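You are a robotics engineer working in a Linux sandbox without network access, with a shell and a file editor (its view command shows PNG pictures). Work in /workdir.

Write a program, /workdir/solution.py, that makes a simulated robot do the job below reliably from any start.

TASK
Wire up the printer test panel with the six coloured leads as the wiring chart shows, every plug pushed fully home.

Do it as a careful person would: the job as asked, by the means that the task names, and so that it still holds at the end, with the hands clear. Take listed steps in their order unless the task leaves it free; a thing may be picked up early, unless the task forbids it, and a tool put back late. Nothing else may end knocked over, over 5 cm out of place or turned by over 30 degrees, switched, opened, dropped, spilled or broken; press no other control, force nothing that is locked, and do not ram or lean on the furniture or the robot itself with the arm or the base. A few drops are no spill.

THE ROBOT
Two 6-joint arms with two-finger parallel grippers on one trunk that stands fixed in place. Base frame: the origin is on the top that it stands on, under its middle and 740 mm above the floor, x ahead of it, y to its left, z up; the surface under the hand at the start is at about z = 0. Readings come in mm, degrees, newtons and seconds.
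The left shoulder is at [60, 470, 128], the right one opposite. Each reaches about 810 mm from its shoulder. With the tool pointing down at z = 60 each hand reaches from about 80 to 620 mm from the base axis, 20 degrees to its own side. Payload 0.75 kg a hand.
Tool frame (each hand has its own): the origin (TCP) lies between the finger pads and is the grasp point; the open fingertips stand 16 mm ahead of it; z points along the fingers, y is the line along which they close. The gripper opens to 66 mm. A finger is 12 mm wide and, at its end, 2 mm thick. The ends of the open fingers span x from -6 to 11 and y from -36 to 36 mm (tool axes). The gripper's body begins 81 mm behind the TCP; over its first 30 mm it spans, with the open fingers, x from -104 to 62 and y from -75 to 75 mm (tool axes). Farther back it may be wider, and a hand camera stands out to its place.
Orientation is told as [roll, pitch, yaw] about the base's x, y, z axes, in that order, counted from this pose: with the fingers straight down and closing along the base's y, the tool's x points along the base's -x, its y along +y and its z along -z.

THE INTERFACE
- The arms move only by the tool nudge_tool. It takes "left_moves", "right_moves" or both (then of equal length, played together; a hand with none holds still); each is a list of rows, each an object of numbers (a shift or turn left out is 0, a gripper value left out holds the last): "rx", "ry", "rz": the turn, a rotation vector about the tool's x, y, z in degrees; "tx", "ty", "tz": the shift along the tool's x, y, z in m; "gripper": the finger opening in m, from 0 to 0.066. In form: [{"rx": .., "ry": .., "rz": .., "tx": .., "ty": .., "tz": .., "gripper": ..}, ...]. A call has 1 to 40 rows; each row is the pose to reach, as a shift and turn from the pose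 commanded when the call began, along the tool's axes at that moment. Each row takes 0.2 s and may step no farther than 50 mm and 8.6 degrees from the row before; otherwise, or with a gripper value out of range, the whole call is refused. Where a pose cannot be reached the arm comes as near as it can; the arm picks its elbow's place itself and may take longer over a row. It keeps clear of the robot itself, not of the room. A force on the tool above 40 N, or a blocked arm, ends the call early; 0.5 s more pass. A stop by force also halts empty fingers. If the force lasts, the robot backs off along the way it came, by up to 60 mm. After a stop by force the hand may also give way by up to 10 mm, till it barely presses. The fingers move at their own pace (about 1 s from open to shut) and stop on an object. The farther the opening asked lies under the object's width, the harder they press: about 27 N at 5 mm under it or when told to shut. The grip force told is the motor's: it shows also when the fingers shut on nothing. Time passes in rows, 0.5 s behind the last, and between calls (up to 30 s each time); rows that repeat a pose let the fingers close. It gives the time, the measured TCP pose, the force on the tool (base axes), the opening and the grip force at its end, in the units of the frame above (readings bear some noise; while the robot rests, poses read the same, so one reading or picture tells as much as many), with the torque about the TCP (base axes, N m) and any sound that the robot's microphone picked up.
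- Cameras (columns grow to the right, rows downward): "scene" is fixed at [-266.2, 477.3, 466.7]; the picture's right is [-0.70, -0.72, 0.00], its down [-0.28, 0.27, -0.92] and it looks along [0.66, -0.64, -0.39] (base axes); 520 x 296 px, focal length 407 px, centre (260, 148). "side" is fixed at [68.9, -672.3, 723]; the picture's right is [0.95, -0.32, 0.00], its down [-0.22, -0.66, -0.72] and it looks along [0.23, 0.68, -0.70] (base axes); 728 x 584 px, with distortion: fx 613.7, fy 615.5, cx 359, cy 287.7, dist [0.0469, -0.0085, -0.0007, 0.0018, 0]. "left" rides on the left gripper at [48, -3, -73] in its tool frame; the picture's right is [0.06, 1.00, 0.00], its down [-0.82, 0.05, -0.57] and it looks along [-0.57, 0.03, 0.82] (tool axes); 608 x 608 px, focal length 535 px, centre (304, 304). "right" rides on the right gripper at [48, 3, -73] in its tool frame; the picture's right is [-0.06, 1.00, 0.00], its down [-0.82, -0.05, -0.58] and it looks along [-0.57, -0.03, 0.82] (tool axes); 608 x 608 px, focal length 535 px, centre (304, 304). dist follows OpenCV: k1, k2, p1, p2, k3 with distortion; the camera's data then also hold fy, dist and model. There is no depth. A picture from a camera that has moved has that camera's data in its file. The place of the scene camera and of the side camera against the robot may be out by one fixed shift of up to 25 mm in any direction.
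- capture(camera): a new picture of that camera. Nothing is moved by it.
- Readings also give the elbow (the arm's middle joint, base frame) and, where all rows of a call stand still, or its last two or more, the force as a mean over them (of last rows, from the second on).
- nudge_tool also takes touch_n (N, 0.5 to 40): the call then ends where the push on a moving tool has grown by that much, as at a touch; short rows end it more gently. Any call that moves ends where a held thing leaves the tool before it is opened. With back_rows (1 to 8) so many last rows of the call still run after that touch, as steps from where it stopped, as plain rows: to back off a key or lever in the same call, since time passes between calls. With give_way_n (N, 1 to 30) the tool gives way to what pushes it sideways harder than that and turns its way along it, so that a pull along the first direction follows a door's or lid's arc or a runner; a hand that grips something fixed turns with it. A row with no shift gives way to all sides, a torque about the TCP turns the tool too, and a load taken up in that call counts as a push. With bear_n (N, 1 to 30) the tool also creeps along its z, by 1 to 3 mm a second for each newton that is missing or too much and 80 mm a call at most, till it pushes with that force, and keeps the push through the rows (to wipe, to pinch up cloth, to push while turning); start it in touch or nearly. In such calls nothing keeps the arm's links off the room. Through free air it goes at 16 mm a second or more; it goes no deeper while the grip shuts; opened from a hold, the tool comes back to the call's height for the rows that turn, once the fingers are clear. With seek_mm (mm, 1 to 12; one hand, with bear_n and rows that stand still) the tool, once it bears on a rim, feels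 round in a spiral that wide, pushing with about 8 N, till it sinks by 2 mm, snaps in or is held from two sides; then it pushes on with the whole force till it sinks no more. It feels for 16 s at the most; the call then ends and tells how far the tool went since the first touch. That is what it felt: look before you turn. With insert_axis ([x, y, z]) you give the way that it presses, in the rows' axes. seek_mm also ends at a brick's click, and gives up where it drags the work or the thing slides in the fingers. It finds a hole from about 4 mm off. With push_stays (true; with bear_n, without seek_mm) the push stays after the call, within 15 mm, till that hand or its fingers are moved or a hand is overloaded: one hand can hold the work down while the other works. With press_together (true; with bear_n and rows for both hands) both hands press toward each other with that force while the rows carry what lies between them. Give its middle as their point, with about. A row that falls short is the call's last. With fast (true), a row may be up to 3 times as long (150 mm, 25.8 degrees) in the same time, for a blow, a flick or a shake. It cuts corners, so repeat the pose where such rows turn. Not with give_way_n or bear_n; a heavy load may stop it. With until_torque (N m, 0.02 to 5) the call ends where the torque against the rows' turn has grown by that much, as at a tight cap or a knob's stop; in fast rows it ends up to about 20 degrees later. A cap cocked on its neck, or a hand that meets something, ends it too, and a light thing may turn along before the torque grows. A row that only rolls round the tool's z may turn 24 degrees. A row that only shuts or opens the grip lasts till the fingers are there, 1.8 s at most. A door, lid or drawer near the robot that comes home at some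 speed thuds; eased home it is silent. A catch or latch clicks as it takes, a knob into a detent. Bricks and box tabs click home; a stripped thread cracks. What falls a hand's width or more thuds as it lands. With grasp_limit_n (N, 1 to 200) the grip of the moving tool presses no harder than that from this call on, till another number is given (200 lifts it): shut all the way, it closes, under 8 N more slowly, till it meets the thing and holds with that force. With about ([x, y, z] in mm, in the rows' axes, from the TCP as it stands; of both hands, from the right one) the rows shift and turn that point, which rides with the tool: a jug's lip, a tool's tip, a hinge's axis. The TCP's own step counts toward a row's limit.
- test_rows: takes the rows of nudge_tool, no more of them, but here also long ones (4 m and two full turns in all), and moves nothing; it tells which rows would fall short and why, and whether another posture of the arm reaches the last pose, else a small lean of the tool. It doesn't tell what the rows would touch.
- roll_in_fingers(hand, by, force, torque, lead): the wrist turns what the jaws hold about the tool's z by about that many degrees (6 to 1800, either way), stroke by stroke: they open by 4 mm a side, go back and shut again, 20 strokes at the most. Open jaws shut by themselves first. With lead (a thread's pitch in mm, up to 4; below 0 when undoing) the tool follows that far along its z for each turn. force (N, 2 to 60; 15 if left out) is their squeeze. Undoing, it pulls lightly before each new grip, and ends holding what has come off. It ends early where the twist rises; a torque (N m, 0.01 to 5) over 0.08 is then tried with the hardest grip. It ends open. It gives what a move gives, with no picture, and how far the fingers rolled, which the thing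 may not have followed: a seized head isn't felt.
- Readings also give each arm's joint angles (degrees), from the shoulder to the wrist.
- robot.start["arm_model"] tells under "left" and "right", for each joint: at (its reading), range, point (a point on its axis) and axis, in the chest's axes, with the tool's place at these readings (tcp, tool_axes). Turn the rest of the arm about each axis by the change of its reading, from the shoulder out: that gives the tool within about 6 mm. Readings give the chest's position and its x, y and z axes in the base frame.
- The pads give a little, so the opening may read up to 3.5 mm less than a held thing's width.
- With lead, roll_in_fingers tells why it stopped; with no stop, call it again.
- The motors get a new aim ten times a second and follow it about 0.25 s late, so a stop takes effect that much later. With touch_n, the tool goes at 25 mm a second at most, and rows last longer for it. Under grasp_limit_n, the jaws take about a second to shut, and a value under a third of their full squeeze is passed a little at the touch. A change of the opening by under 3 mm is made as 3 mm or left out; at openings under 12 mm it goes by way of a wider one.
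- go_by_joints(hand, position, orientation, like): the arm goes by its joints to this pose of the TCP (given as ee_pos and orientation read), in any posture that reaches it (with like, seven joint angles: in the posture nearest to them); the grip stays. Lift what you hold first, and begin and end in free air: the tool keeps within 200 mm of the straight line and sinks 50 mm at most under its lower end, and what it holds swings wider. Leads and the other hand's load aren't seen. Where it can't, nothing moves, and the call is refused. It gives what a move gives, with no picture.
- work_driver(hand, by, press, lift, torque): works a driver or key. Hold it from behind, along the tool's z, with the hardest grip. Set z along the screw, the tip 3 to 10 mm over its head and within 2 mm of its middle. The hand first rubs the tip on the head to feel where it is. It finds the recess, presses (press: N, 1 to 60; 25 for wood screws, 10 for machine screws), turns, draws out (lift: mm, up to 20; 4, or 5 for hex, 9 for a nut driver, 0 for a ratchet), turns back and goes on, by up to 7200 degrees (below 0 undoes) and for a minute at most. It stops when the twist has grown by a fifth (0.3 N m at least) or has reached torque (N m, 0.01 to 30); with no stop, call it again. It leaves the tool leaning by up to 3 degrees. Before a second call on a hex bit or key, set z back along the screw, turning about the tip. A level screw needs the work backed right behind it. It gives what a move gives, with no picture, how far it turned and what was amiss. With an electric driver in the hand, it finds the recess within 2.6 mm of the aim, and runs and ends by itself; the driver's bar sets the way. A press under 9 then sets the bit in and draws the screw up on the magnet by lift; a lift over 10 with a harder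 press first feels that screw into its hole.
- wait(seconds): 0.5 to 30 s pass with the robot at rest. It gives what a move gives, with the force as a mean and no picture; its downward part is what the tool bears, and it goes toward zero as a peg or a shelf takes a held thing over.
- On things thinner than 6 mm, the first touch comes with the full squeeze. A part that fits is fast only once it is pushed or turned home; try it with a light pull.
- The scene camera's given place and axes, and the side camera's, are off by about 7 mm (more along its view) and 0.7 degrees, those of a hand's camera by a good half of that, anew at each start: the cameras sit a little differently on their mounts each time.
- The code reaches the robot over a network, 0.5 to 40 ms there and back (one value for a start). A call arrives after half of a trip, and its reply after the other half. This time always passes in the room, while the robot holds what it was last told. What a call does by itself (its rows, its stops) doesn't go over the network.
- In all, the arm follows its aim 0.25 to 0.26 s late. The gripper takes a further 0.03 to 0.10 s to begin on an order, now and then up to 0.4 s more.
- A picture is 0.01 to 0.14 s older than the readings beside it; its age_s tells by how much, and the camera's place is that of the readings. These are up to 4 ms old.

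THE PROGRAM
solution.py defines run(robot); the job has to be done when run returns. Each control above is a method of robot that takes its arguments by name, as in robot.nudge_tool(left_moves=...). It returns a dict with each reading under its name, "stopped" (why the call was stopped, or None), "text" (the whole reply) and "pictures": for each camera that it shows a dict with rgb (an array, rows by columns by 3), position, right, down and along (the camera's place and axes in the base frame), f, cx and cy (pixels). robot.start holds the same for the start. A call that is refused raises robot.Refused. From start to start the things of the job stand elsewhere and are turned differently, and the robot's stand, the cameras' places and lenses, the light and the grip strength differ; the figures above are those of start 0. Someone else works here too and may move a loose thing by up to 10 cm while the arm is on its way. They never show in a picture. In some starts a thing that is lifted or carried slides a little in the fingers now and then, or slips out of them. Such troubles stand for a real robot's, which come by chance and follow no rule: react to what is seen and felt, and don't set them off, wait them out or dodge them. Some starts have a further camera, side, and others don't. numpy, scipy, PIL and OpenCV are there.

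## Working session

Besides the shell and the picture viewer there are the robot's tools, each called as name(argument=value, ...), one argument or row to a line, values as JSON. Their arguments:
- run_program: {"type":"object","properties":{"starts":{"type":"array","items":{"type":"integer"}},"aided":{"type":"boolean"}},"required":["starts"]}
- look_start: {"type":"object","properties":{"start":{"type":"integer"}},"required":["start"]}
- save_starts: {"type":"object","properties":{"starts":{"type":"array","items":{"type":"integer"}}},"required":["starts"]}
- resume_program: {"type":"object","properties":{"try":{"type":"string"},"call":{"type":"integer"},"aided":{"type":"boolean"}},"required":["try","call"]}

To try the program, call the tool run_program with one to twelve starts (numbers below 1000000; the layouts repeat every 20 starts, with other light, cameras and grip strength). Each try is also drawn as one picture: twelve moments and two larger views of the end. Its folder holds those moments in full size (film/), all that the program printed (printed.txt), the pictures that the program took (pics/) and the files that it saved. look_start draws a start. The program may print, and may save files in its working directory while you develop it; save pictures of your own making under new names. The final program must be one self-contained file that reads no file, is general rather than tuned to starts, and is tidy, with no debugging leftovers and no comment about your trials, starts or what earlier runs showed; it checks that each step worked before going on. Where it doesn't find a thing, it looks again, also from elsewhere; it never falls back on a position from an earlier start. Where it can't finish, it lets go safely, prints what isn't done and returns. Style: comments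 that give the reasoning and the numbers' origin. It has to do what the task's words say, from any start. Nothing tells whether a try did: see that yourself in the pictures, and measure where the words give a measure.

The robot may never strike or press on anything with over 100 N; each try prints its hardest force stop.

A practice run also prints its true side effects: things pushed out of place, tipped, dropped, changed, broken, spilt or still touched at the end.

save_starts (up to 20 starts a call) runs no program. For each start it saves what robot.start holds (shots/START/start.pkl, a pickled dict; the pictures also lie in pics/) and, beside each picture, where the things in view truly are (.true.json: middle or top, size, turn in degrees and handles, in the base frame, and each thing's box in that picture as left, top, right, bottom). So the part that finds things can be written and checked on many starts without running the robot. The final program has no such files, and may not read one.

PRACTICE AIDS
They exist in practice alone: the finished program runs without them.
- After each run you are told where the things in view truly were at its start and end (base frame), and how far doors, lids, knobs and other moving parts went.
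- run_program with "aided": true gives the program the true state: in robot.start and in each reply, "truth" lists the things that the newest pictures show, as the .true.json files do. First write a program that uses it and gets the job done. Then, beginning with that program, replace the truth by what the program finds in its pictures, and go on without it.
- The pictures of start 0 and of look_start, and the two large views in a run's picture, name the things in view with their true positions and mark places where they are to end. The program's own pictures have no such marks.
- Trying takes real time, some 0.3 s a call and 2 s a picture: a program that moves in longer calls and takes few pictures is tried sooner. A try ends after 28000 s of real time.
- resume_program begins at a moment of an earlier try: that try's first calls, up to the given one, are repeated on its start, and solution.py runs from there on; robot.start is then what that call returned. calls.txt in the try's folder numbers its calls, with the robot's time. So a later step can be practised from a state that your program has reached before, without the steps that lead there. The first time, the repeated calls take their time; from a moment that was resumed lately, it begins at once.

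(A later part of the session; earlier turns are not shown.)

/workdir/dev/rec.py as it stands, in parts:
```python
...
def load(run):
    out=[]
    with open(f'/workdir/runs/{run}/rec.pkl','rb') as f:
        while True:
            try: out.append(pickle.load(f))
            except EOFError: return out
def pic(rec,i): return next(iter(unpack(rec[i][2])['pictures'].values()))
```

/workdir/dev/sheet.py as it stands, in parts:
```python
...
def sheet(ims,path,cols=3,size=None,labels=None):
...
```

```bash
cd /workdir; ls; ls runs dev; cat dev/vis.py dev/vis2.py
```

```text
dev
pics
runs
shots
solution.py
start0
tmp
dev:
__pycache__
arm.py
ba0.py
base.py
calib.py
exp.py
fingcal.py
kin.py
plug.py
rec.py
sheet.py
vis.py
vis2.py

runs:
002_start0
003_start0
003_start4
004_start4
005_start4
import itertools
import numpy as np, cv2
from scipy.spatial.transform import Rotation as Rot

def pose(p=(0,0,0),R=None):
    T=np.eye(4); T[:3,3]=p
    if R is not None: T[:3,:3]=R
    return T
def twist(v): return pose(v[:3],Rot.from_rotvec(v[3:]).as_matrix())
def untwist(T): return np.r_[T[:3,3],Rot.from_matrix(T[:3,:3]).as_rotvec()]
inv=np.linalg.inv
def apply(T,P): return np.asarray(P,float)@T[:3,:3].T+T[:3,3]
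def box(x,y,z): return np.array(list(itertools.product(x,y,z)),float)
def rounded(x,y,z,r):
    core=box((x[0]+r,x[1]-r),(y[0]+r,y[1]-r),(z[0]+r,z[1]-r)); sg=box((-1,1),(-1,1),(-1,1))
    d=np.array([v for v in itertools.product((0,1),repeat=3) if any(v)],float); d/=np.linalg.norm(d,axis=1)[:,None]
    return (core[:,None]+r*sg[:,None]*d).reshape(-1,3)

class View:
    def __init__(s,pic):
        s.rgb=cv2.GaussianBlur(pic['rgb'].astype(np.float32),(0,0),0.7)
        s.f=pic['f']; s.c=np.array([pic['cx'],pic['cy']])-0.5
        s.read=pose(pic['position'],Rot.from_matrix(np.array([pic['right'],pic['down'],pic['along']]).T).as_matrix())
        s.h,s.w=s.rgb.shape[:2]
    def px(s,C): return s.c+s.f*C[...,:2]/np.maximum(C[...,2:],1.0)
    def inside(s,uv,m=2): return (uv[...,0]>m)&(uv[...,1]>m)&(uv[...,0]<s.w-1-m)&(uv[...,1]<s.h-1-m)
    def at(s,img,uv):
        m=uv.reshape(-1,uv.shape[-2],2).astype(np.float32)
        return cv2.remap(img,m,None,cv2.INTER_LINEAR,borderMode=cv2.BORDER_REPLICATE).reshape(uv.shape[:-1]+img.shape[2:])
    def outline(s,T,V,step=3.0):
        C=apply(T,V); uv=s.px(C)
        i=cv2.convexHull(uv.astype(np.float32),returnPoints=False)[:,0]; j=np.roll(i,-1)
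        d=uv[j]-uv[i]; L=np.linalg.norm(d,axis=1)
        n=np.where(L>5,np.minimum((L-3)//step+1,120),0).astype(int)
        e=np.repeat(np.arange(len(i)),n); k=np.arange(len(e))-np.repeat(np.cumsum(n)-n,n)
        a=(2+(k+.5)/n[e]*(L[e]-4))/L[e]
        a=a*C[i[e],2]/(a*C[i[e],2]+(1-a)*C[j[e],2])
        N=np.c_[d[e,1],-d[e,0]]/L[e,None]
        return V[i[e]]+(V[j[e]]-V[i[e]])*a[:,None],N,(i[e],j[e],a)
    def edges(s,uv,N,W,reach):
        """Offset along N of the place where colour.W falls most steeply."""
        t=np.arange(-reach-1.5,reach+1.6,0.5); side=N[:,::-1]*[1,-1]
        prof=sum(s.at(s.rgb,uv[:,None]+t[:,None]*N[:,None]+k*side[:,None]) for k in(-1,0,1))/3
        prof=np.einsum('ntc,nc->nt',prof,W)
        g=(prof[:,:-4]-prof[:,4:])/2; t=t[2:-2]
        peak=(g[:,1:-1]>=g[:,:-2])&(g[:,1:-1]>g[:,2:])
        k=np.argmax(np.where(peak,g[:,1:-1]*np.exp(-.5*(t[1:-1]/reach)**2),-1e3),axis=1)+1; r=np.arange(len(k))
        a,b,c=g[r,k-1],g[r,k],g[r,k+1]
        return t[k]+0.25*(a-c)/np.minimum(a-2*b+c,-1e-6),np.where(peak[r,k-1],b,0)

def fit(view,T0,sample,cov,reaches,T=None,floor=2.0):
    """T0: object->camera prior; cov in the object's frame."""
    T=T0 if T is None else T; info=inv(cov)
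    for reach in reaches:
        P,N,W,tag=sample(T)
        uv=view.px(apply(T,P)); ok=view.inside(uv,3)
        P,N,W,tag,uv=P[ok],N[ok],W[ok],tag[ok],uv[ok]
        if len(P)<10: return None
        off,g=view.edges(uv,N,W,reach); Q=uv+off[:,None]*N
        base=np.clip(g/floor-1,0,1)
        for it in range(4):
            C=apply(T,P); r=((Q-view.px(C))*N).sum(1)
            G=(view.f/C[:,2:]*np.c_[N,-(N*C[:,:2]).sum(1)/C[:,2]])@T[:3,:3]
            J=np.c_[G,np.cross(P,G)]
            c=max(1.2,reach*(1.2,.8,.5,.4)[it]); w=base*np.clip(1-(r/c)**2,0,1)**2/max(1,reach/3)**2
            H=J.T@(J*w[:,None])+info
            T=T@twist(np.linalg.solve(H,J.T@(w*r)-info@untwist(inv(T0)@T)))
    good=(np.abs(r)<1.2)&(base>.5)
    return dict(T=T,cov=inv(H),n=int(good.sum()),share=float(good.mean()),P=P,N=N,Q=Q,good=good,tag=tag,r=r,g=g)

def blocked(eye,P,lo,hi):
    """Which of the sight lines from eye to P pass through one of the boxes."""
    d=(P-eye)[:,None]; d=np.where(np.abs(d)<1e-9,1e-9,d)
    a,b=(lo-eye)/d,(hi-eye)/d
    t0,t1=np.minimum(a,b).max(2),np.maximum(a,b).min(2)
    return ((t0<t1)&(t0<1)&(t1>0)).any(1)
def draw(view,fits):
    im=cv2.resize(view.rgb,None,fx=2,fy=2,interpolation=cv2.INTER_CUBIC).clip(0,255).astype(np.uint8)
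    for f in fits:
        if f is None: continue
        for q,g in zip(view.px(apply(f['T'],f['P'])),f['good']):
            cv2.circle(im,(int((q[0]*2+.5)*16),int((q[1]*2+.5)*16)),20,(0,255,0) if g else (255,0,255),-1,cv2.LINE_AA,4)
    return im[::-1,::-1]
from vis import *
from scipy import ndimage
WARM=np.array([1,0,-.35]); GREY=np.ones(3)/3
SZ=19.5
SOCK=[(y,True,k<4) for k,y in enumerate((335,255,175,-175,-255,-335))]+[((2.5-k)*34,False,k<4) for k in range(6)]
MOUNT={'left':twist(np.array([48.0,-2.9,-73.0,-0.4895,-0.4612,1.4597])),'right':twist(np.array([47.7,3.0,-72.7,-0.4687,-0.4977,1.5744]))}
def finger_lines(g,s,far=40,near=25):
    y=s*(g/2-.07); A=np.array([-2.1,y,16.2]); B=np.array([9.2,y,16.0]); C=np.array([8.0,y+2*s,15.5])
    return np.array([A+far*np.array([-.363,.101*s,-1]),A,B,C,C+near*np.array([.198,.446*s,-1])])
def finger_sampler(view,g):
    def f(T):
        o=[]
        for s in(1,-1):
            L=finger_lines(g,s)
            for i,n in((0,30),(1,12),(3,30)):
                A,B=L[i],L[i+1]; a=np.linspace(.07,.93,n)[:,None]
                d=np.diff(view.px(apply(T,[A,B])),axis=0)[0]; N=s*np.array([d[1],-d[0]])/np.linalg.norm(d)
                o.append((A+(B-A)*a,np.tile(N,(n,1)),np.tile(-GREY,(n,1)),np.full(n,i)))
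        return [np.concatenate(x) for x in zip(*o)]
    return f
def mask_fingers(view,Tct,g,margin=4):
    m=np.zeros((view.h,view.w),np.uint8)
    for s in(1,-1):
        uv=view.px(apply(Tct,finger_lines(g,s)))
        uv[0]=uv[1]+(uv[0]-uv[1])*4; uv[4]=uv[3]+(uv[4]-uv[3])*8
        cv2.fillPoly(m,[np.r_[uv,[[uv[4,0],2000],[uv[0,0],2000]]].round().astype(np.int32)],1)
    view.free=1-cv2.dilate(m,np.ones((2*margin+1,)*2,np.uint8))
def seen(view,uv):
    i=np.clip(uv.round().astype(int),0,view.w-1)
    return view.inside(uv,3)&(view.free[i[...,1],i[...,0]]>0)
def panel_shapes():
    S=[]
    for k,(y,block,wide) in enumerate(SOCK):
        w=6.1 if wide else 4.1
        S.append((box((0,13),(y-13,y+13),(0,31.7)) if block else box((0,),(y-10,y+10),(SZ-8,SZ+8)),WARM,k))
        S.append((box((0,),(y-w,y+w),(SZ-3,SZ+3)),-WARM,k))
    return S
PANEL=panel_shapes()
def panel_sampler(view):
    def f(T):
        o=[(np.zeros((0,3)),np.zeros((0,2)),np.zeros((0,3)),np.zeros(0))]
        for V,W,k in PANEL:
            c=apply(T,V.mean(0))
            if c[2]<40 or not view.inside(view.px(c),-40): continue
            P,N,_=view.outline(T,V); ok=seen(view,view.px(apply(T,P)))
            o.append((P[ok],N[ok],np.tile(W,(ok.sum(),1)),np.full(ok.sum(),k)))
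        return [np.concatenate(x) for x in zip(*o)]
    return f
TEMPL={True:([(0,-10,28),(0,0,28),(0,10,28),(0,-10.5,20),(0,10.5,20),(0,-10.5,5),(0,10.5,5),(2,-11,31.7),(2,11,31.7)],[(-5,-11,0),(-5,11,0),(-4,-17,0),(-4,17,0),(0,-26,12),(0,26,12),(0,-28,24),(0,28,24)]),
 False:([(0,-8,25.5),(0,0,25.5),(0,8,25.5),(0,-8.6,20),(0,8.6,20),(0,-8,13.5),(0,8,13.5)],[(0,-14,20),(0,14,20),(0,-14,26),(0,14,26),(0,-13,13),(0,13,13),(0,-9,7),(0,9,7)])}
def locate(view,T0,rx=130,ry=170,yaws=np.radians(np.arange(-16,16.1,1.0)),keep=6):
    X,Y=np.meshgrid(np.arange(-rx-60,rx+61,1.0),np.arange(-ry-340,ry+341,1.0),indexing='ij')
    img=np.where(view.free>0,np.log(np.maximum(view.rgb@WARM,0)+12),np.nan).astype(np.float32)
    K=np.array([[view.f,0,view.c[0]],[0,view.f,view.c[1]],[0,0,1]])
    def layer(p):
        H=K@np.c_[T0[:3,1],T0[:3,0],apply(T0,np.add(p,(X[0,0],Y[0,0],0)))]
        return cv2.warpPerspective(img,H,X.shape[::-1],flags=cv2.INTER_NEAREST|cv2.WARP_INVERSE_MAP,borderValue=np.nan)
    like={};wide={}
    for block,(lit,dark) in TEMPL.items():
        a=np.array([layer(p) for p in lit]); b=np.array([layer(p) for p in dark])
        known=(np.isnan(a).sum(0)<=1)&(np.isnan(b).sum(0)<=3)
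        a=np.sort(np.nan_to_num(a,nan=0),0); b=np.sort(np.nan_to_num(b,nan=0),0)
        s=np.where(known,np.clip((a[1]+a[2])/2-(b[-2]+b[-3])/2,0,1.0),0).astype(np.float32)
        like[block]=cv2.GaussianBlur(s,(0,0),1.2)
        wide[block]=cv2.GaussianBlur(cv2.dilate(like[block],np.ones((9,9))),(0,0),2)-.2*cv2.erode(known.astype(np.float32),np.ones((9,9)))
    x,y=np.meshgrid(np.arange(-rx,rx+1,2.),np.arange(-ry,ry+1,2.),indexing='ij')
    def cell(x,y): return np.clip((x-X[0,0]).round().astype(int),0,X.shape[0]-1),np.clip((y-Y[0,0]).round().astype(int),0,X.shape[1]-1)
    score=np.array([sum(wide[b][cell(x-sy*np.sin(a),y+sy*np.cos(a))] for sy,b,_ in SOCK) for a in yaws])
    fits=[]
    for _ in range(keep):
        i,j,k=np.unravel_index(score.argmax(),score.shape)
        if score[i,j,k]<.25: break
        sc=score[i,j,k]; T=T0@twist(np.array([x[j,k],y[j,k],0,0,0,yaws[i]]))
        score[np.hypot((x-x[j,k])/3,y-y[j,k])[None].repeat(len(yaws),0)<14]=-9
        c=inv(T)[:3,3]; A=np.eye(6); A[:3,3:]=np.array([[0,-c[2],c[1]],[c[2],0,-c[0]],[-c[1],c[0],0]])
        cov=A@np.diag(np.array([15,15,8,.06,.06,.1])**2)@A.T
        d=np.linalg.norm(c[[0,2]]); r=np.clip(3200/d,8,22)
        f=fit(view,T,panel_sampler(view),cov,(r,r*.6,r*.4,3),floor=2)
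        if f: f['score']=f['n']-.7*(len(f['good'])-f['n']); f['sc']=sc; fits.append(f)
    return sorted(fits,key=lambda f:-f['score'])
```

```bash
cd /workdir; cat dev/plug.py dev/arm.py dev/exp.py dev/rec.py dev/sheet.py solution.py
```

```text
from vis2 import *
CHANNEL=dict(red=(1,-.5,-.5),green=(-.5,1,-.5),blue=(-.7,-.1,.8),yellow=(.5,.5,-1),orange=(.9,0,-.9),white=(0,.3,.7))
HUES=dict(red=(0,13),orange=(24,12),yellow=(48,12),green=(135,35),blue=(218,22))
BODY=rounded((-9.95,9.95),(-8,8),(-5,5),.75)
def nose(c):
    w=3.45 if c in('white','orange') else 5.5
    return np.r_[box((10,16.1),(-w,w),(-2.85,2.85)),box((17.35,),(1.2-w,w-1.2),(-1.65,1.65))]
def plug_sampler(view,c,with_nose=True,mask=True):
    def f(T):
        eye=inv(T)[:3,3]
        P,N,_=view.outline(T,BODY); ok=~blocked(eye,P,np.array([[-40,-2.8,-2.8]]),np.array([[-10,2.8,2.8]]))&~blocked(eye,P,np.array([[10.,-6,-3.3]]),np.array([[18,6,3.3]]))
        o=[(P[ok],N[ok],np.tile(CHANNEL[c],(ok.sum(),1)),np.zeros(ok.sum()))]
        if with_nose:
            P,N,_=view.outline(T,nose(c)); ok=~blocked(eye,P,BODY.min(0)[None]-.5,BODY.max(0)[None]+.5)
            o.append((P[ok],N[ok],np.tile(WARM,(ok.sum(),1)),np.ones(ok.sum())))
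        P,N,W,tag=[np.concatenate(x) for x in zip(*o)]
        ok=seen(view,view.px(apply(T,P))) if mask else np.ones(len(P),bool)
        return P[ok],N[ok],W[ok],tag[ok]
    return f
def colour_masks(view,Tcp):
    g=np.stack(np.meshgrid(np.arange(-220,-10,4.),np.arange(-360,360,4.),[0.]),-1).reshape(-1,3)
    C=apply(Tcp,g); uv=view.px(C); ok=seen(view,uv)&(C[:,2]>30)
    mat=np.median(view.at(view.rgb,uv[ok]),0) if ok.sum()>20 else np.array([80.,92,102])
    rgb=view.rgb*(np.array([80,92,102])/mat).astype(np.float32)
    hsv=cv2.cvtColor(rgb/255,cv2.COLOR_RGB2HSV); H,S,V=hsv[...,0],hsv[...,1],hsv[...,2]*255
    M={c:(np.abs((H-h+180)%360-180)<d)&(S>(.38 if c=='green' else .5))&(V>55) for c,(h,d) in HUES.items()}
    M['white']=(S<.3)&(V>142)&(rgb[...,0]>125)
    return {c:(m&(view.free>0)).astype(np.float32) for c,m in M.items()}
def ring(x,y,z): return np.array(list(itertools.product(x,y,z)),float)
def find_plugs(view,Tcp,c,M):
    s=.75; x0,y0=-330,-430
    K=np.array([[view.f,0,view.c[0]],[0,view.f,view.c[1]],[0,0,1]])
    H=K@np.c_[Tcp[:3,1]*s,Tcp[:3,0]*s,apply(Tcp,(x0,y0,6))]
    top=cv2.warpPerspective(M[c],H,(int(860/s),int(325/s)),flags=cv2.INTER_LINEAR|cv2.WARP_INVERSE_MAP)>.5
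    d=cv2.GaussianBlur(cv2.distanceTransform(top.astype(np.uint8),cv2.DIST_L2,5)*s,(0,0),2)
    out=[]
    for _ in range(6):
        i,j=np.unravel_index(d.argmax(),d.shape)
        if d[i,j]<3.6: break
        cv2.circle(d,(int(j),int(i)),int(14/s),0,-1); p=np.array([x0+i*s,y0+j*s,5])
        if apply(Tcp,p)[2]<40: continue
        best=[]
        for edge in(0,1):
            for a in np.radians(np.arange(0,360,10)):
                T=Tcp@pose(p+[0,0,3*edge],Rot.from_euler('xz',[edge*np.pi/2,a]).as_matrix())
                P,N,_=view.outline(T,box((-10,10),(-8,8),(-5,5)),4); uv=view.px(apply(T,P)); k=view.f/T[2,3]
                if len(P)<8: continue
                sh=np.array([view.px(T[:3,3]+Tcp[:3,:3]@(u,v,0))-view.px(T[:3,3]) for u in(-4,-2,0,2,4) for v in(-4,-2,0,2,4)])[:,None]
                at=lambda m,q: view.at(m,q+sh).mean(1)
                e=at(M[c],uv-1.3*k*N)-at(M[c],uv+1.3*k*N)
                e=e+.25*at(M['white'],view.px(apply(T,ring((14.5,16),(-2.5,0,2.5),(1,)))))+.2*at(M[c],view.px(apply(T,ring((-16,-20,-24),(0,),(0,)))))
                if c=='white': e=e-.25*at(M[c],view.px(apply(T,ring((22,25),(0,),(0,)))))
                n=e.argmax(); T=T.copy(); T[:3,3]+=Tcp[:3,:3]@(2*(n//5)-4,2*(n%5)-4,0); best.append((e[n]-.05*edge,edge,T))
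        best.sort(key=lambda b:-b[0])
        if not best: continue
        sc,edge,T=best[0]; k=view.f/T[2,3]
        f=fit(view,T,plug_sampler(view,c),np.diag(np.array([3,3,3,.1,.1,.2] if not edge else [3,3,3,.1,.2,.1])**2*[1,.1 if edge else 1,1 if edge else .1,1,1,1]),(2.5*k,1.5*k,3,2.5),floor=2)
        if f: f.update(sc=sc,edge=edge,pose=inv(Tcp)@f['T']); out.append(f)
    return out
from plug import *
DOWN=np.diag([-1.,1.,-1.]); IDX=[0,1,3,4,5,6]
def ori(rpy): return Rot.from_euler('xyz',rpy,degrees=True).as_matrix()@DOWN
def rpy(R): return Rot.from_matrix(R@DOWN).as_euler('xyz',degrees=True)
def about(c):
    A=np.eye(6); A[:3,3:]=[[0,-c[2],c[1]],[c[2],0,-c[0]],[-c[1],c[0],0]]; return A
def spread(mm,deg): return np.diag(np.r_[np.broadcast_to(mm,3),np.radians(np.broadcast_to(deg,3))]**2)
def between(A,B,a):
    w=Rot.from_matrix(A[:3,:3].T@B[:3,:3]).as_rotvec()
    return pose(A[:3,3]+(B[:3,3]-A[:3,3])*a,A[:3,:3]@Rot.from_rotvec(w*a).as_matrix())
def apart(A,B):
    d=untwist(inv(A)@B); return np.linalg.norm(d[:3]),np.degrees(np.linalg.norm(d[3:]))
def show(T): return np.r_[T[:3,3],Rot.from_matrix(T[:3,:3]).as_euler('xyz',degrees=True)].round(1)
class Chain:
    def __init__(s,m,chest):
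        s.q0=np.radians(np.array(m['at'])[IDX]); s.pt=np.array(m['point'])[IDX]+chest
        s.ax=np.array(m['axis'])[IDX]; s.ax/=np.linalg.norm(s.ax,axis=1)[:,None]
        s.T=pose(np.array(m['tcp'])+chest,Rot.from_matrix(np.array(m['tool_axes']).T).as_matrix())
        s.lo,s.hi=np.radians(np.array(m['range'])[IDX]).T
    def fk(s,q):
        R=np.eye(3); t=np.zeros(3); A=[];P=[]
        for a,p,Q in zip(s.ax,s.pt,Rot.from_rotvec(s.ax*(q-s.q0)[:,None]).as_matrix()):
            A.append(R@a); P.append(R@p+t); t=t+R@(p-Q@p); R=R@Q
        T=pose(t,R)@s.T
        return T,np.vstack([np.cross(A,T[:3,3]-np.array(P)).T,np.transpose(A)])
    def ik(s,T,q):
        w=np.r_[1,1,1,200,200,200]
        for _ in range(40):
            N,J=s.fk(q); e=w*np.r_[T[:3,3]-N[:3,3],Rot.from_matrix(T[:3,:3]@N[:3,:3].T).as_rotvec()]
            if np.abs(e).max()<.01: break
            J=J*w[:,None]; d=np.linalg.solve(J.T@J+4*np.eye(6),J.T@e)
            q=np.clip(q+d*min(1,.35/np.abs(d).max()),s.lo,s.hi)
        return q,np.abs(e).max()
class Cell:
    def __init__(s,robot):
        s.robot=robot; s.reply=robot.start; s.panel=pose([400,-40,12])
        arm=np.r_[np.radians([2,1.5,1.5,3.5,2.5,3.5]),.5,.5,.8,np.radians([.3,.3,.3])]
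        s.cov=np.diag(np.r_[arm,arm,80,80,.7,np.radians([.1,.1,8])]**2)
        s.arms={h:Arm(s,h,i) for i,h in enumerate(('left','right'))}
    def forget_panel(s):
        for i,v in((24,80),(25,80),(29,.14)): s.cov[i,i]+=v**2
class Arm:
    def __init__(s,cell,side,i):
        s.cell=cell; s.side=side; s.sign=1-2*i; s.slots=np.r_[12*i:12*i+12,24:30]
        st=cell.reply; s.chain=Chain(st['arm_model'][side],np.array(st['chest position']))
        s.offset=np.zeros(6); s.lens=MOUNT[side].copy(); s.aim=s.read()
        s.drag=np.radians([[0,0,0,0,0,0],[.33,.65,.65,.2,.17,.3]]).T; s.drag_cov=np.tile(np.diag(np.radians([.4,.15])**2),(6,1,1))
        s.way=np.zeros(6)
    def value(s,k): return np.array(s.cell.reply[s.side+'_'+k],float)
    def read(s): return pose(s.value('ee_pos'),ori(s.value('orientation')))
    def q(s): return s.chain.ik(s.read(),np.radians(s.value('joint angles')[IDX]))[0]
    def tool(s,q=None): return inv(s.cell.panel)@s.chain.fk((s.q() if q is None else q)+s.offset)[0]
    def solve(s,T,q):
        q,miss=s.chain.ik(s.cell.panel@T,q+s.offset); return q-s.offset,miss
    def sag(s,q):
        J=s.chain.fk(q)[1]; far=max(0,abs(J[2,1])-380)/200
        return np.radians([0,-.6,.3,0,0,0])*far,np.radians([0,.2,0,0,0,0])*far
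    def send(s,aims,grip=None,**kw):
        path=[]; last=s.aim
        for T in aims:
            d,a=apart(last,T); n=int(max(d/47,a/8.3))+1
            path+=[between(last,T,(k+1)/n) for k in range(n)]; last=T
        for k in range(0,len(path),40):
            rows=[]
            for T in path[k:k+40]:
                d=untwist(inv(s.aim)@T); row=dict(zip(('tx','ty','tz','rx','ry','rz'),np.r_[d[:3]/1000,np.degrees(d[3:])].tolist()))
                if grip is not None: row['gripper']=grip/1000
                rows.append(row)
            s.cell.reply=s.cell.robot.nudge_tool(**{s.side+'_moves':rows},**kw); s.aim=path[k:k+40][-1]
            if s.cell.reply['stopped']:
                print('STOP',s.cell.reply['stopped']); s.aim=s.read(); return False
        return True
    def move(s,*stops,step=30,grip=None,hold=0,learn=True,ease=True,extra=0):
        q0=q=s.q(); last=s.tool(q); aims=[]; way=s.way; poses=[]
        for T in stops:
            d,a=apart(last,T); n=int(max(d/step,a/6.5))+1
            poses+=[between(last,T,(k+1)/n) for k in range(n)]; last=T
        if ease and n>1: poses[-1:]=[between(poses[-2],T,a) for a in(.55,.85,1)]
        mark=q
        for T in poses:
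            q,miss=s.solve(T,q); moved=np.abs(q-mark)>np.radians(.06)
            way=np.where(moved,np.sign(q-mark),way); mark=np.where(moved,q,mark); c,h=s.sag(q)
            aim=q+c+s.drag[:,0]+(s.drag[:,1]+h)*way+extra
            aims.append(s.chain.fk(aim)[0])
        ok=s.send(aims+aims[-1:]*hold,grip); s.way=way; s.goal=q; s.aim_q=aim
        if ok and learn:
            now=s.q(); far=np.abs(now-q0)
            for j in range(6):
                P=s.drag_cov[j]; P[0,0]+=min(np.radians(.3),.03*far[j]+np.radians(.04))**2
                if far[j]>np.radians(.15) or (q[j]-now[j])*way[j]>np.radians(.1):
                    H=np.array([1,way[j]]); K=P@H/(H@P@H+np.radians(.15)**2)
                    s.drag[j]+=K*(q[j]-now[j]); P-=np.outer(K,H@P)
        return ok
    def grip(s,w,rows=1): return s.send([s.aim]*rows,w)
    def view(s):
        v=View(s.cell.robot.capture(camera=s.side)['pictures'][s.side])
        mask_fingers(v,inv(s.lens),float(s.value('grip_width'))); return v
    def expect(s):
        q=s.q()
        def f(x): return inv(s.chain.fk(q+s.offset+x[:6])[0]@s.lens@twist(x[6:12]))@s.cell.panel@twist(x[12:])
        T=f(np.zeros(18)); H=np.zeros((6,30))
        H[:,s.slots]=np.array([untwist(inv(T)@f(x))/1e-4 for x in np.eye(18)*1e-4]).T
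        A=about(apply(inv(T),[0,0,120])); return T,H,A@spread(.9,.35)@A.T
    def learn(s,f):
        c=s.cell; prior=np.zeros(30); 
        for it in range(3):
            T,H,R=s.expect(); K=c.cov@H.T@inv(H@c.cov@H.T+R+f['cov'])
            x=K@(untwist(inv(T)@f['T'])+H@prior)-prior; prior+=x
            for a in c.arms.values():
                a.offset=a.offset+x[a.slots[:6]]; a.lens=a.lens@twist(x[a.slots[6:12]])
            c.panel=c.panel@twist(x[24:])
        c.cov=c.cov-K@H@c.cov
    def track(s,v):
        T,H,R=s.expect(); cov=H@s.cell.cov@H.T+R
        f=fit(v,T,panel_sampler(v),cov*4,(14,8,4,2.5))
        return f
    def calibrate_lens(s):
        best=None; T=inv(s.lens)
        for g in(66,24):
            s.grip(g,3); v=s.view(); w=float(s.value('grip_width')); fs=[]
            for d in itertools.product((-4,0,4),(-5,0,5),(-4,4)):
                f=fit(v,T,finger_sampler(v,w),spread(3,.3),(16,8,4,2.5),T=pose(d)@T,floor=1.5)
                if f: fs.append(f)
            f=max(fs,key=lambda f:f['n']); print('lens',g,f['share'],show(inv(f['T'])))
            if best is None: best=f
        s.lens=inv(best['T'])
from arm import *
np.set_printoptions(precision=2,suppress=True,linewidth=200,sign=' ')
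PITCH=25
HOLD=pose((0,0,0),ori([0,-PITCH,0]))@pose((-3.5,0,-16)); HOLD[:3,3]+=[-2,0,-.3]
def setup(robot):
    c=Cell(robot)
    for a in c.arms.values(): a.send([pose([270,-40+a.sign*290,230],DOWN)])
    for a in c.arms.values():
        a.move(pose([-60,a.sign*60,210],ori([0,-35,0]))); a.calibrate_lens()
        for y,p in((110,10),(250,10)):
            a.move(pose([-140,a.sign*y,180],ori([0,p,0])),grip=66); v=a.view(); F=locate(v,a.expect()[0])
            print(a.side,[round(f['score']) for f in F]); a.learn(F[0]); print(show(c.panel),np.degrees(a.offset))
        a.move(pose([-140,a.sign*330,220],DOWN))
    return c
def pick(c,a,col,y):
    a.move(pose([-150,y,170],ori([0,12,0])),grip=66); v=a.view(); f=a.track(v); print('track',f['n'],f['share']); a.learn(f)
    P=min(find_plugs(v,f['T'],col,colour_masks(v,f['T'])),key=lambda p:abs(p['pose'][1,3]-y))['pose']; print('plug',show(P))
    def flat(P): return pose([P[0,3],P[1,3],5],Rot.from_euler('z',np.arctan2(P[1,0],P[0,0])).as_matrix())
    P=flat(P)
    a.move(pose([0,0,22])@P@HOLD,grip=34); v=a.view(); f=a.track(v)
    if f: print('track',f['n'],f['share'],show(inv(f['T']@inv(a.expect()[0])))); a.learn(f)
    T=inv(a.tool()@a.lens); g=fit(v,T@P,plug_sampler(v,col),spread([3,3,1],[2,2,6]),(16,8,4,2.5)); P=inv(T)@g['T']; print('close',show(P),g['share'])
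    Q=flat(P); Q[2,3]=P[2,3]
    for z in(7,0):
        a.move(pose([0,0,z])@Q@HOLD,step=6); print('down',show(inv(Q)@a.tool()@inv(HOLD)),a.value('ft_force'))
    a.view(); a.grip(0); print('grip',a.value('grip_width'),a.value('finger_force')); 
    held=inv(HOLD)
    held=in_hand(a,col,inv(a.tool())@Q)
    a.move(pose([0,0,40])@a.tool(),step=15)
    return in_hand(a,col,held)
def in_hand(a,col,held,v=None,tight=False):
    v=v or a.view(); g=fit(v,inv(a.lens)@held,plug_sampler(v,col,not tight,False),spread(.5,1.5) if tight else spread(2,6),(6,3,2.5) if tight else (16,8,4,2.5,2.5))
    held=a.lens@g['T']; print('   in hand',c_n(a),show(HOLD@held),g['n'],round(g['share'],2)); return held
def c_n(a): return a.cell.robot.n
import pickle,cv2,time,numpy as np
def pack(r):
    r=dict(r); r['pictures']={c:{**p,'rgb':cv2.imencode('.png',np.asarray(p['rgb']),[cv2.IMWRITE_PNG_COMPRESSION,1])[1]} for c,p in (r.get('pictures') or {}).items()}; return r
def unpack(r):
    r=dict(r); r['pictures']={c:{**p,'rgb':cv2.imdecode(p['rgb'],1)} for c,p in r['pictures'].items()}; return r
class Rec:
    def __init__(s,robot):
        s.robot=robot; s.start=robot.start; s.Refused=robot.Refused; s.f=open('rec.pkl','wb'); s.n=0; pickle.dump(('start',{},pack(s.start)),s.f)
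    def __getattr__(s,name):
        def call(**kw):
            r=getattr(s.robot,name)(**kw); s.n+=1
            pickle.dump((name,kw,pack(r if name=='capture' else {**r,'pictures':{}})),s.f); s.f.flush(); return r
        return call
def load(run):
    out=[]
    with open(f'/workdir/runs/{run}/rec.pkl','rb') as f:
        while True:
            try: out.append(pickle.load(f))
            except EOFError: return out
def pic(rec,i): return next(iter(unpack(rec[i][2])['pictures'].values()))
import pickle,cv2,numpy as np,sys
def sheet(ims,path,cols=3,size=None,labels=None):
    out=[]
    for i,im in enumerate(ims):
        im=np.ascontiguousarray(im)
        if size: im=cv2.resize(im,size if isinstance(size,tuple) else (size,size),interpolation=cv2.INTER_AREA if im.shape[1]>(size[0] if isinstance(size,tuple) else size) else cv2.INTER_CUBIC)
        if labels: cv2.putText(im,str(labels[i]),(4,16),cv2.FONT_HERSHEY_SIMPLEX,0.5,(255,255,0),1,cv2.LINE_AA)
        out.append(im)
    while len(out)%cols: out.append(np.zeros_like(out[0]))
    cv2.imwrite(path,np.vstack([np.hstack(out[i:i+cols]) for i in range(0,len(out),cols)])[:,:,::-1])
import sys; sys.path.insert(0,'/workdir/dev')
from exp import *
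from rec import Rec
def run(robot):
    robot=Rec(robot); c=setup(robot); a=c.arms['right']
    held=pick(c,a,'white',-33); sy=-51; col='white'
    def at(x,dy=0,dz=0): return pose([x-17.3,sy+dy,SZ+dz])@inv(held)
    def look(tag):
        v=a.view(); f=a.track(v); h=in_hand(a,col,held,v,True); rel=pose([0,-sy,-SZ])@inv(f['T'])@inv(a.lens)@h@pose([17.3,0,0])
        print(tag,'rel',show(rel),'model',show(pose([0,-sy,-SZ])@a.tool()@h@pose([17.3,0,0]))[:3],f['n'],round(f['share'],2),'F',a.value('ft_force'),a.value('moment'),c.reply.get('sound')); return f,rel
    a.move(at(-35,0,15),at(-30)); f,rel=look('30'); a.learn(f)
    a.move(at(-14),step=5); f,rel=look('14'); a.learn(f)
    fix=inv(f['T'])@inv(a.lens)@inv(a.tool())
    a.move(inv(fix)@at(-4),step=3); look('4')
    a.move(inv(fix)@at(3),step=2,learn=False); look('-3')
    for k in range(12):
        a.send([pose([3,0,0])@a.aim]); q=a.q(); J=a.chain.fk(q)[1]
        look(f'push{k}'); print('      dq',np.degrees(a.chain.ik(a.aim,q)[0]-q),'tau',J.T@np.r_[a.value('ft_force')/1000,a.value('moment')],c.reply['text'].split('\n')[-1][:80])
        if np.linalg.norm(a.value('ft_force'))>27: break
    a.send([a.read()]); look('relax'); a.grip(24); look('open'); a.move(pose([-10,0,40])@a.tool(),step=10); a.view()
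```

```bash
cd /workdir; ls runs/005_start4 runs/005_start4/pics | head -60; cat runs/005_start4/printed.txt | head -150
```

```text
runs/005_start4:
calls.txt
film
film.png
pics
printed.txt
rec.pkl
solution.py

runs/005_start4/pics:
000_left.json
000_left.png
000_right.json
000_right.png
000_scene.json
000_scene.png
000_side.json
000_side.png
006_left.json
006_left.png
008_left.json
008_left.png
011_left.json
011_left.png
013_left.json
013_left.png
018_right.json
018_right.png
020_right.json
020_right.png
023_right.json
023_right.png
025_right.json
025_right.png
029_right.json
029_right.png
031_right.json
031_right.png
035_right.json
035_right.png
037_right.json
037_right.png
039_right.json
039_right.png
041_right.json
041_right.png
044_right.json
044_right.png
046_right.json
046_right.png
048_right.json
048_right.png
050_right.json
050_right.png
053_right.json
053_right.png
055_right.json
055_right.png
057_right.json
057_right.png
lens 66 0.6444444444444445 [ 47.7  -8.7 -78.7 -34.8   0.3  87.1]
lens 24 0.4305555555555556 [ 45.1  -8.6 -72.1 -34.9  -0.1  86.5]
left [244, 120, 13, -22, -39, -65]
[385.7 -92.6  12.   -0.   -0.   -2. ] [-0.41  0.36  0.55  4.14  2.07  0.99]
left [239, 159, 132, 77, 32, -39]
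[388.3 -89.1  12.    0.   -0.   -0.7] [-0.53  0.18  0.88  4.56  1.8   2.11]
lens 66 0.9243697478991597 [ 41.9   0.7 -68.1 -35.4  -0.4  93.7]
lens 24 0.9027777777777778 [ 41.7   0.9 -67.7 -35.3  -0.5  93.8]
right [345, 121, 115, 59, 35, -65]
[409.6 -76.4  12.1   0.    0.    1.5] [ 0.73  0.    0.35 -0.85 -1.24 -0.05]
right [242, 148, 85, 70, 10, 8]
[407.6 -75.7  12.    0.    0.    1.1] [ 0.86  0.09  0.07 -0.29 -0.96  0.42]
track 377 1.0
plug [-62.7 -32.8   5.4  -0.3  -1.7  -0.2]
track 233 1.0 [-0.6  2.4  2.1  0.6 -0.5  0. ]
close [-62.6 -32.7   4.7   0.    0.5   0.1] 1.0
down [-0.8 -1.5  7.4 -0.2 -0.1 -0.2] [-0.1  0.2  0.6]
down [ 0.5  0.2  1.1  0.1 -0.4  0.1] [ 0.1  1.4  0.7]
grip 14.8 32.2
   in hand 31 [-0.6 -0.2 -0.8 -0.3  1.2 -0.4] 104 0.83
   in hand 33 [-0.3 -0.2 -1.  -0.3  0.6 -0.3] 104 0.83
   in hand 35 [-0.4 -0.2 -1.  -0.4  0.1 -0.4] 82 0.73
30 rel [-28.1   0.6   3.2   0.2  -0.2   0.1] model [-29.6   1.2   1.8] 118 0.96 F [-0.9  0.2  0.2] [-0.04  0.02  0.04] None
   in hand 37 [-0.3 -0.2 -1.  -0.3  0.1 -0.4] 81 0.72
14 rel [-14.8   0.5  -0.2  -0.3   0.6  -0.2] model [-15.8   0.3   0.2] 126 0.95 F [-1.9 -2.5 -0.4] [ 0.04 -0.01  0.  ] None
   in hand 39 [-0.5 -0.2 -1.1 -0.3  0.8 -0.3] 81 0.72
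4 rel [-3.2  0.5 -0.1 -0.3 -1.1 -0.2] model [-4.   0.6  0.6] 66 0.61 F [-1.9 -1.5 -0.3] [-0.01  0.01 -0.05] None
   in hand 41 [-0.7 -0.4 -0.7 -0.8 -2.2 -1. ] 73 0.64
-3 rel [ 1.1 -0.1  2.3 -0.7 -3.1 -0.8] model [ 1.2 -0.1  2.8] 70 0.58 F [-4.7 -3.9  2.5] [-0.04 -0.01 -0.08] None
   in hand 43 [-0.7 -0.3 -0.7 -0.7 -1.9 -0.9] 73 0.63
push0 rel [ 1.3 -0.1  2.2 -0.7 -2.8 -0.6] model [ 1.4 -0.   2.7] 69 0.57 F [-5.7 -4.8  2.5] [-0.01 -0.02 -0.06] None
      dq [-0.66  0.53 -0.57 -0.26 -0.72 -0.26] tau [ 0.27 -0.6   1.68  0.37  1.18  0.05] chest axes: [[1.0, 0.0, 0.0], [0.0, 1.0, 0.0], [0.0, 0.0, 1.0]]
   in hand 45 [-0.6 -0.3 -1.1 -0.7  0.5 -0.7] 78 0.7
push1 rel [ 2.3  0.   1.1 -0.7 -0.2 -0.2] model [ 1.9 -0.1  1.5] 78 0.6 F [-8.6 -6.2  4.2] [-0.04  0.   -0.06] None
      dq [-0.85  0.79 -0.93 -0.46 -0.73 -0.24] tau [ 0.78 -1.14  2.15  0.56  1.59  0.04] chest axes: [[1.0, 0.0, 0.0001], [0.0, 1.0, 0.0], [-0.0001, 0.0, 1.0]]
   in hand 47 [-0.5 -0.3 -1.4 -0.5  3.3 -0.6] 95 0.85
push2 rel [ 3.4  0.1 -0.1 -0.6  2.9 -0.1] model [ 3.2  0.3  0.3] 85 0.6 F [-11.3  -7.9   5.4] [-0.03  0.05 -0.09] None
      dq [-1.03  0.83 -0.93 -0.65 -1.   -0.25] tau [ 1.1  -1.45  2.8   0.8   2.06  0.07] chest axes: [[1.0, 0.0, 0.0001], [0.0, 1.0, 0.0], [-0.0001, 0.0, 1.0]]
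   in hand 49 [-0.5 -0.3 -1.4 -0.7  3.4 -0.8] 95 0.85
push3 rel [ 5.6 -0.  -0.3 -0.8  3.2 -0.1] model [ 5.7  0.1  0.1] 93 0.57 F [-11.9  -9.    6.7] [-0.13  0.02 -0.12] None
      dq [-1.08  0.79 -0.86 -0.7  -1.24 -0.17] tau [ 0.88 -1.91  2.88  0.68  2.37  0.05] chest axes: [[1.0, 0.0, 0.0001], [0.0, 1.0, 0.0], [-0.0001, 0.0, 1.0]]
   in hand 51 [-0.5 -0.3 -1.4 -0.6  3.2 -0.7] 95 0.85
push4 rel [ 7.3  0.  -0.4 -0.8  3.1 -0.2] model [ 7.1  0.1  0. ] 112 0.62 F [-15.9 -12.4  10.1] [-0.06 -0.04 -0.13] None
      dq [-1.2   0.85 -0.92 -0.88 -1.45 -0.15] tau [ 1.06 -3.2   3.47  0.81  3.1   0.09] chest axes: [[1.0, 0.0, 0.0001], [0.0, 1.0, -0.0001], [-0.0001, 0.0001, 1.0]]
   in hand 53 [-0.7 -0.3 -1.1 -0.5  1.5 -1. ] 89 0.79
push5 rel [ 7.3 -0.  -0.3 -1.1  1.7 -0.3] model [ 7.1  0.1 -0.1] 106 0.6 F [-17.5 -14.   10.5] [-0.1   0.01 -0.08] None
      dq [-1.5   0.85 -1.01 -1.02 -1.86 -0.07] tau [ 1.12 -3.14  4.17  0.9   3.54  0.03] chest axes: [[1.0, 0.0, 0.0001], [0.0, 1.0, -0.0001], [-0.0001, 0.0001, 1.0]]
   in hand 55 [-0.7 -0.3 -1.  -0.4  0.7 -0.9] 90 0.8
push6 rel [ 7.4  0.  -0.3 -1.   1.2 -0.2] model [ 7.2  0.2  0. ] 103 0.59 F [-21.3 -15.8  11.6] [-0.13  0.06 -0.16] None
      dq [-1.76  1.03 -1.27 -1.12 -2.07 -0.26] tau [ 1.71 -3.31  5.13  1.29  4.17  0.09] chest axes: [[1.0, 0.0, 0.0002], [0.0, 1.0, -0.0001], [-0.0002, 0.0001, 1.0]]
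   in hand 57 [-0.7 -0.2 -1.  -0.2  0.7 -0.6] 96 0.85
relax rel [ 7.4  0.1 -0.3 -0.9  1.2  0. ] model [ 7.2  0.1 -0. ] 103 0.59 F [-1.  -0.9  2.1] [-0.02  0.01 -0.04] None
   in hand 59 [-0.6  0.5 -0.8 -0.3  0.8 -0.6] 107 0.96
open rel [ 7.3  0.  -0.2 -1.1  1.4 -0. ] model [ 7.2 -0.1  0.3] 115 0.6 F [-0.2 -0.5  0.6] [-0.05  0.01 -0.01] None
```

```bash
cd /workdir/dev; cat > /tmp/s1.py <<'E'
import sys; sys.path.insert(0,'/workdir/dev')
from rec import *; from sheet import *
r=load('005_start4'); ids=[i for i,x in enumerate(r) if x[0]=='capture']; print(ids)
sel=[i for i in ids if i>=22][:9]+[ids[-4],ids[-2],ids[-1]]
sheet([pic(r,i)['rgb'][::-1,::-1] for i in sel],'/workdir/tmp/a.png',4,480,sel)
for x in r[48:56]:
    if x[0]!='capture': print(x[2]['text'][:300]); print(x[2].keys())
E
python3 /tmp/s1.py | cut -c1-600
```

```text
[5, 7, 9, 11, 15, 17, 19, 21, 24, 26, 29, 31, 33, 35, 37, 39, 41, 43, 45, 47, 49, 51, 53, 55, 57, 59, 61]
time_s: 47.7
left_ee_pos: [265.8, 247.7, 238.2]
left_orientation: [0.9, -5.3, -3.4]
left_ft_force: [0.9, -1.5, -0.3]
left_moment: [0.01, -0.02, 0.02]
left_grip_width: 66.0
left_finger_force: 0.1
left_joint angles: [50.1, -12.6, 0.0, 102.0, -4.5, 87.7, 46.8]
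left_elbow: [55.0, 476.1, 434.0]
right_ee_
dict_keys(['stopped', 'text', 'time_s', 'left_ee_pos', 'left_orientation', 'left_ft_force', 'left_moment', 'left_grip_width', 'left_finger_force', 'left_joint angles', 'left_elbow', 'right_ee_pos', 'right_orientation', 'right_ft_force', 'right_moment', 'right_grip_width', 'right_finger_force', 'right_joint angles', 'right_elbow', "right joints allow a turn about the tool's z of", 'chest position', 'chest axes', 'pictures'])
time_s: 48.5
left_ee_pos: [265.8, 247.7, 238.2]
left_orientation: [0.9, -5.3, -3.4]
left_ft_force: [-0.1, -0.4, 0.6]
left_moment: [-0.02, -0.02, 0.0]
left_grip_width: 66.0
left_finger_force: 0.1
left_joint angles: [50.1, -12.6, 0.0, 102.0, -4.5, 87.7, 46.8]
left_elbow: [55.0, 476.1, 434.0]
right_ee_
dict_keys(['stopped', 'text', 'time_s', 'left_ee_pos', 'left_orientation', 'left_ft_force', 'left_moment', 'left_grip_width', 'left_finger_force', 'left_joint angles', 'left_elbow', 'right_ee_pos', 'right_orientation', 'right_ft_force', 'right_moment', 'right_grip_width', 'right_finger_force', 'right_joint angles', 'right_elbow', "right joints allow a turn about the tool's z of", 'chest position', 'chest axes', 'pictures'])
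time_s: 49.4
left_ee_pos: [265.8, 247.7, 238.2]
left_orientation: [0.9, -5.3, -3.4]
left_ft_force: [0.2, -1.1, 0.4]
left_moment: [0.0, -0.01, -0.01]
left_grip_width: 66.0
left_finger_force: 0.0
left_joint angles: [50.1, -12.6, 0.0, 102.0, -4.5, 87.7, 46.8]
left_elbow: [55.0, 476.1, 434.0]
right_ee_p
dict_keys(['stopped', 'text', 'time_s', 'left_ee_pos', 'left_orientation', 'left_ft_force', 'left_moment', 'left_grip_width', 'left_finger_force', 'left_joint angles', 'left_elbow', 'right_ee_pos', 'right_orientation', 'right_ft_force', 'right_moment', 'right_grip_width', 'right_finger_force', 'right_joint angles', 'right_elbow', "right joints allow a turn about the tool's z of", 'chest position', 'chest axes', 'pictures'])
time_s: 50.2
left_ee_pos: [265.8, 247.7, 238.2]
left_orientation: [0.9, -5.3, -3.4]
left_ft_force: [0.5, -0.2, -0.5]
left_moment: [-0.02, 0.0, 0.04]
left_grip_width: 66.0
left_finger_force: 0.0
left_joint angles: [50.1, -12.7, 0.0, 102.0, -4.5, 87.7, 46.8]
left_elbow: [55.0, 476.1, 434.0]
right_ee_p
dict_keys(['stopped', 'text', 'time_s', 'left_ee_pos', 'left_orientation', 'left_ft_force', 'left_moment', 'left_grip_width', 'left_finger_force', 'left_joint angles', 'left_elbow', 'right_ee_pos', 'right_orientation', 'right_ft_force', 'right_moment', 'right_grip_width', 'right_finger_force', 'right_joint angles', 'right_elbow', "right joints allow a turn about the tool's z of", 'chest position', 'chest axes', 'pictures'])
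```

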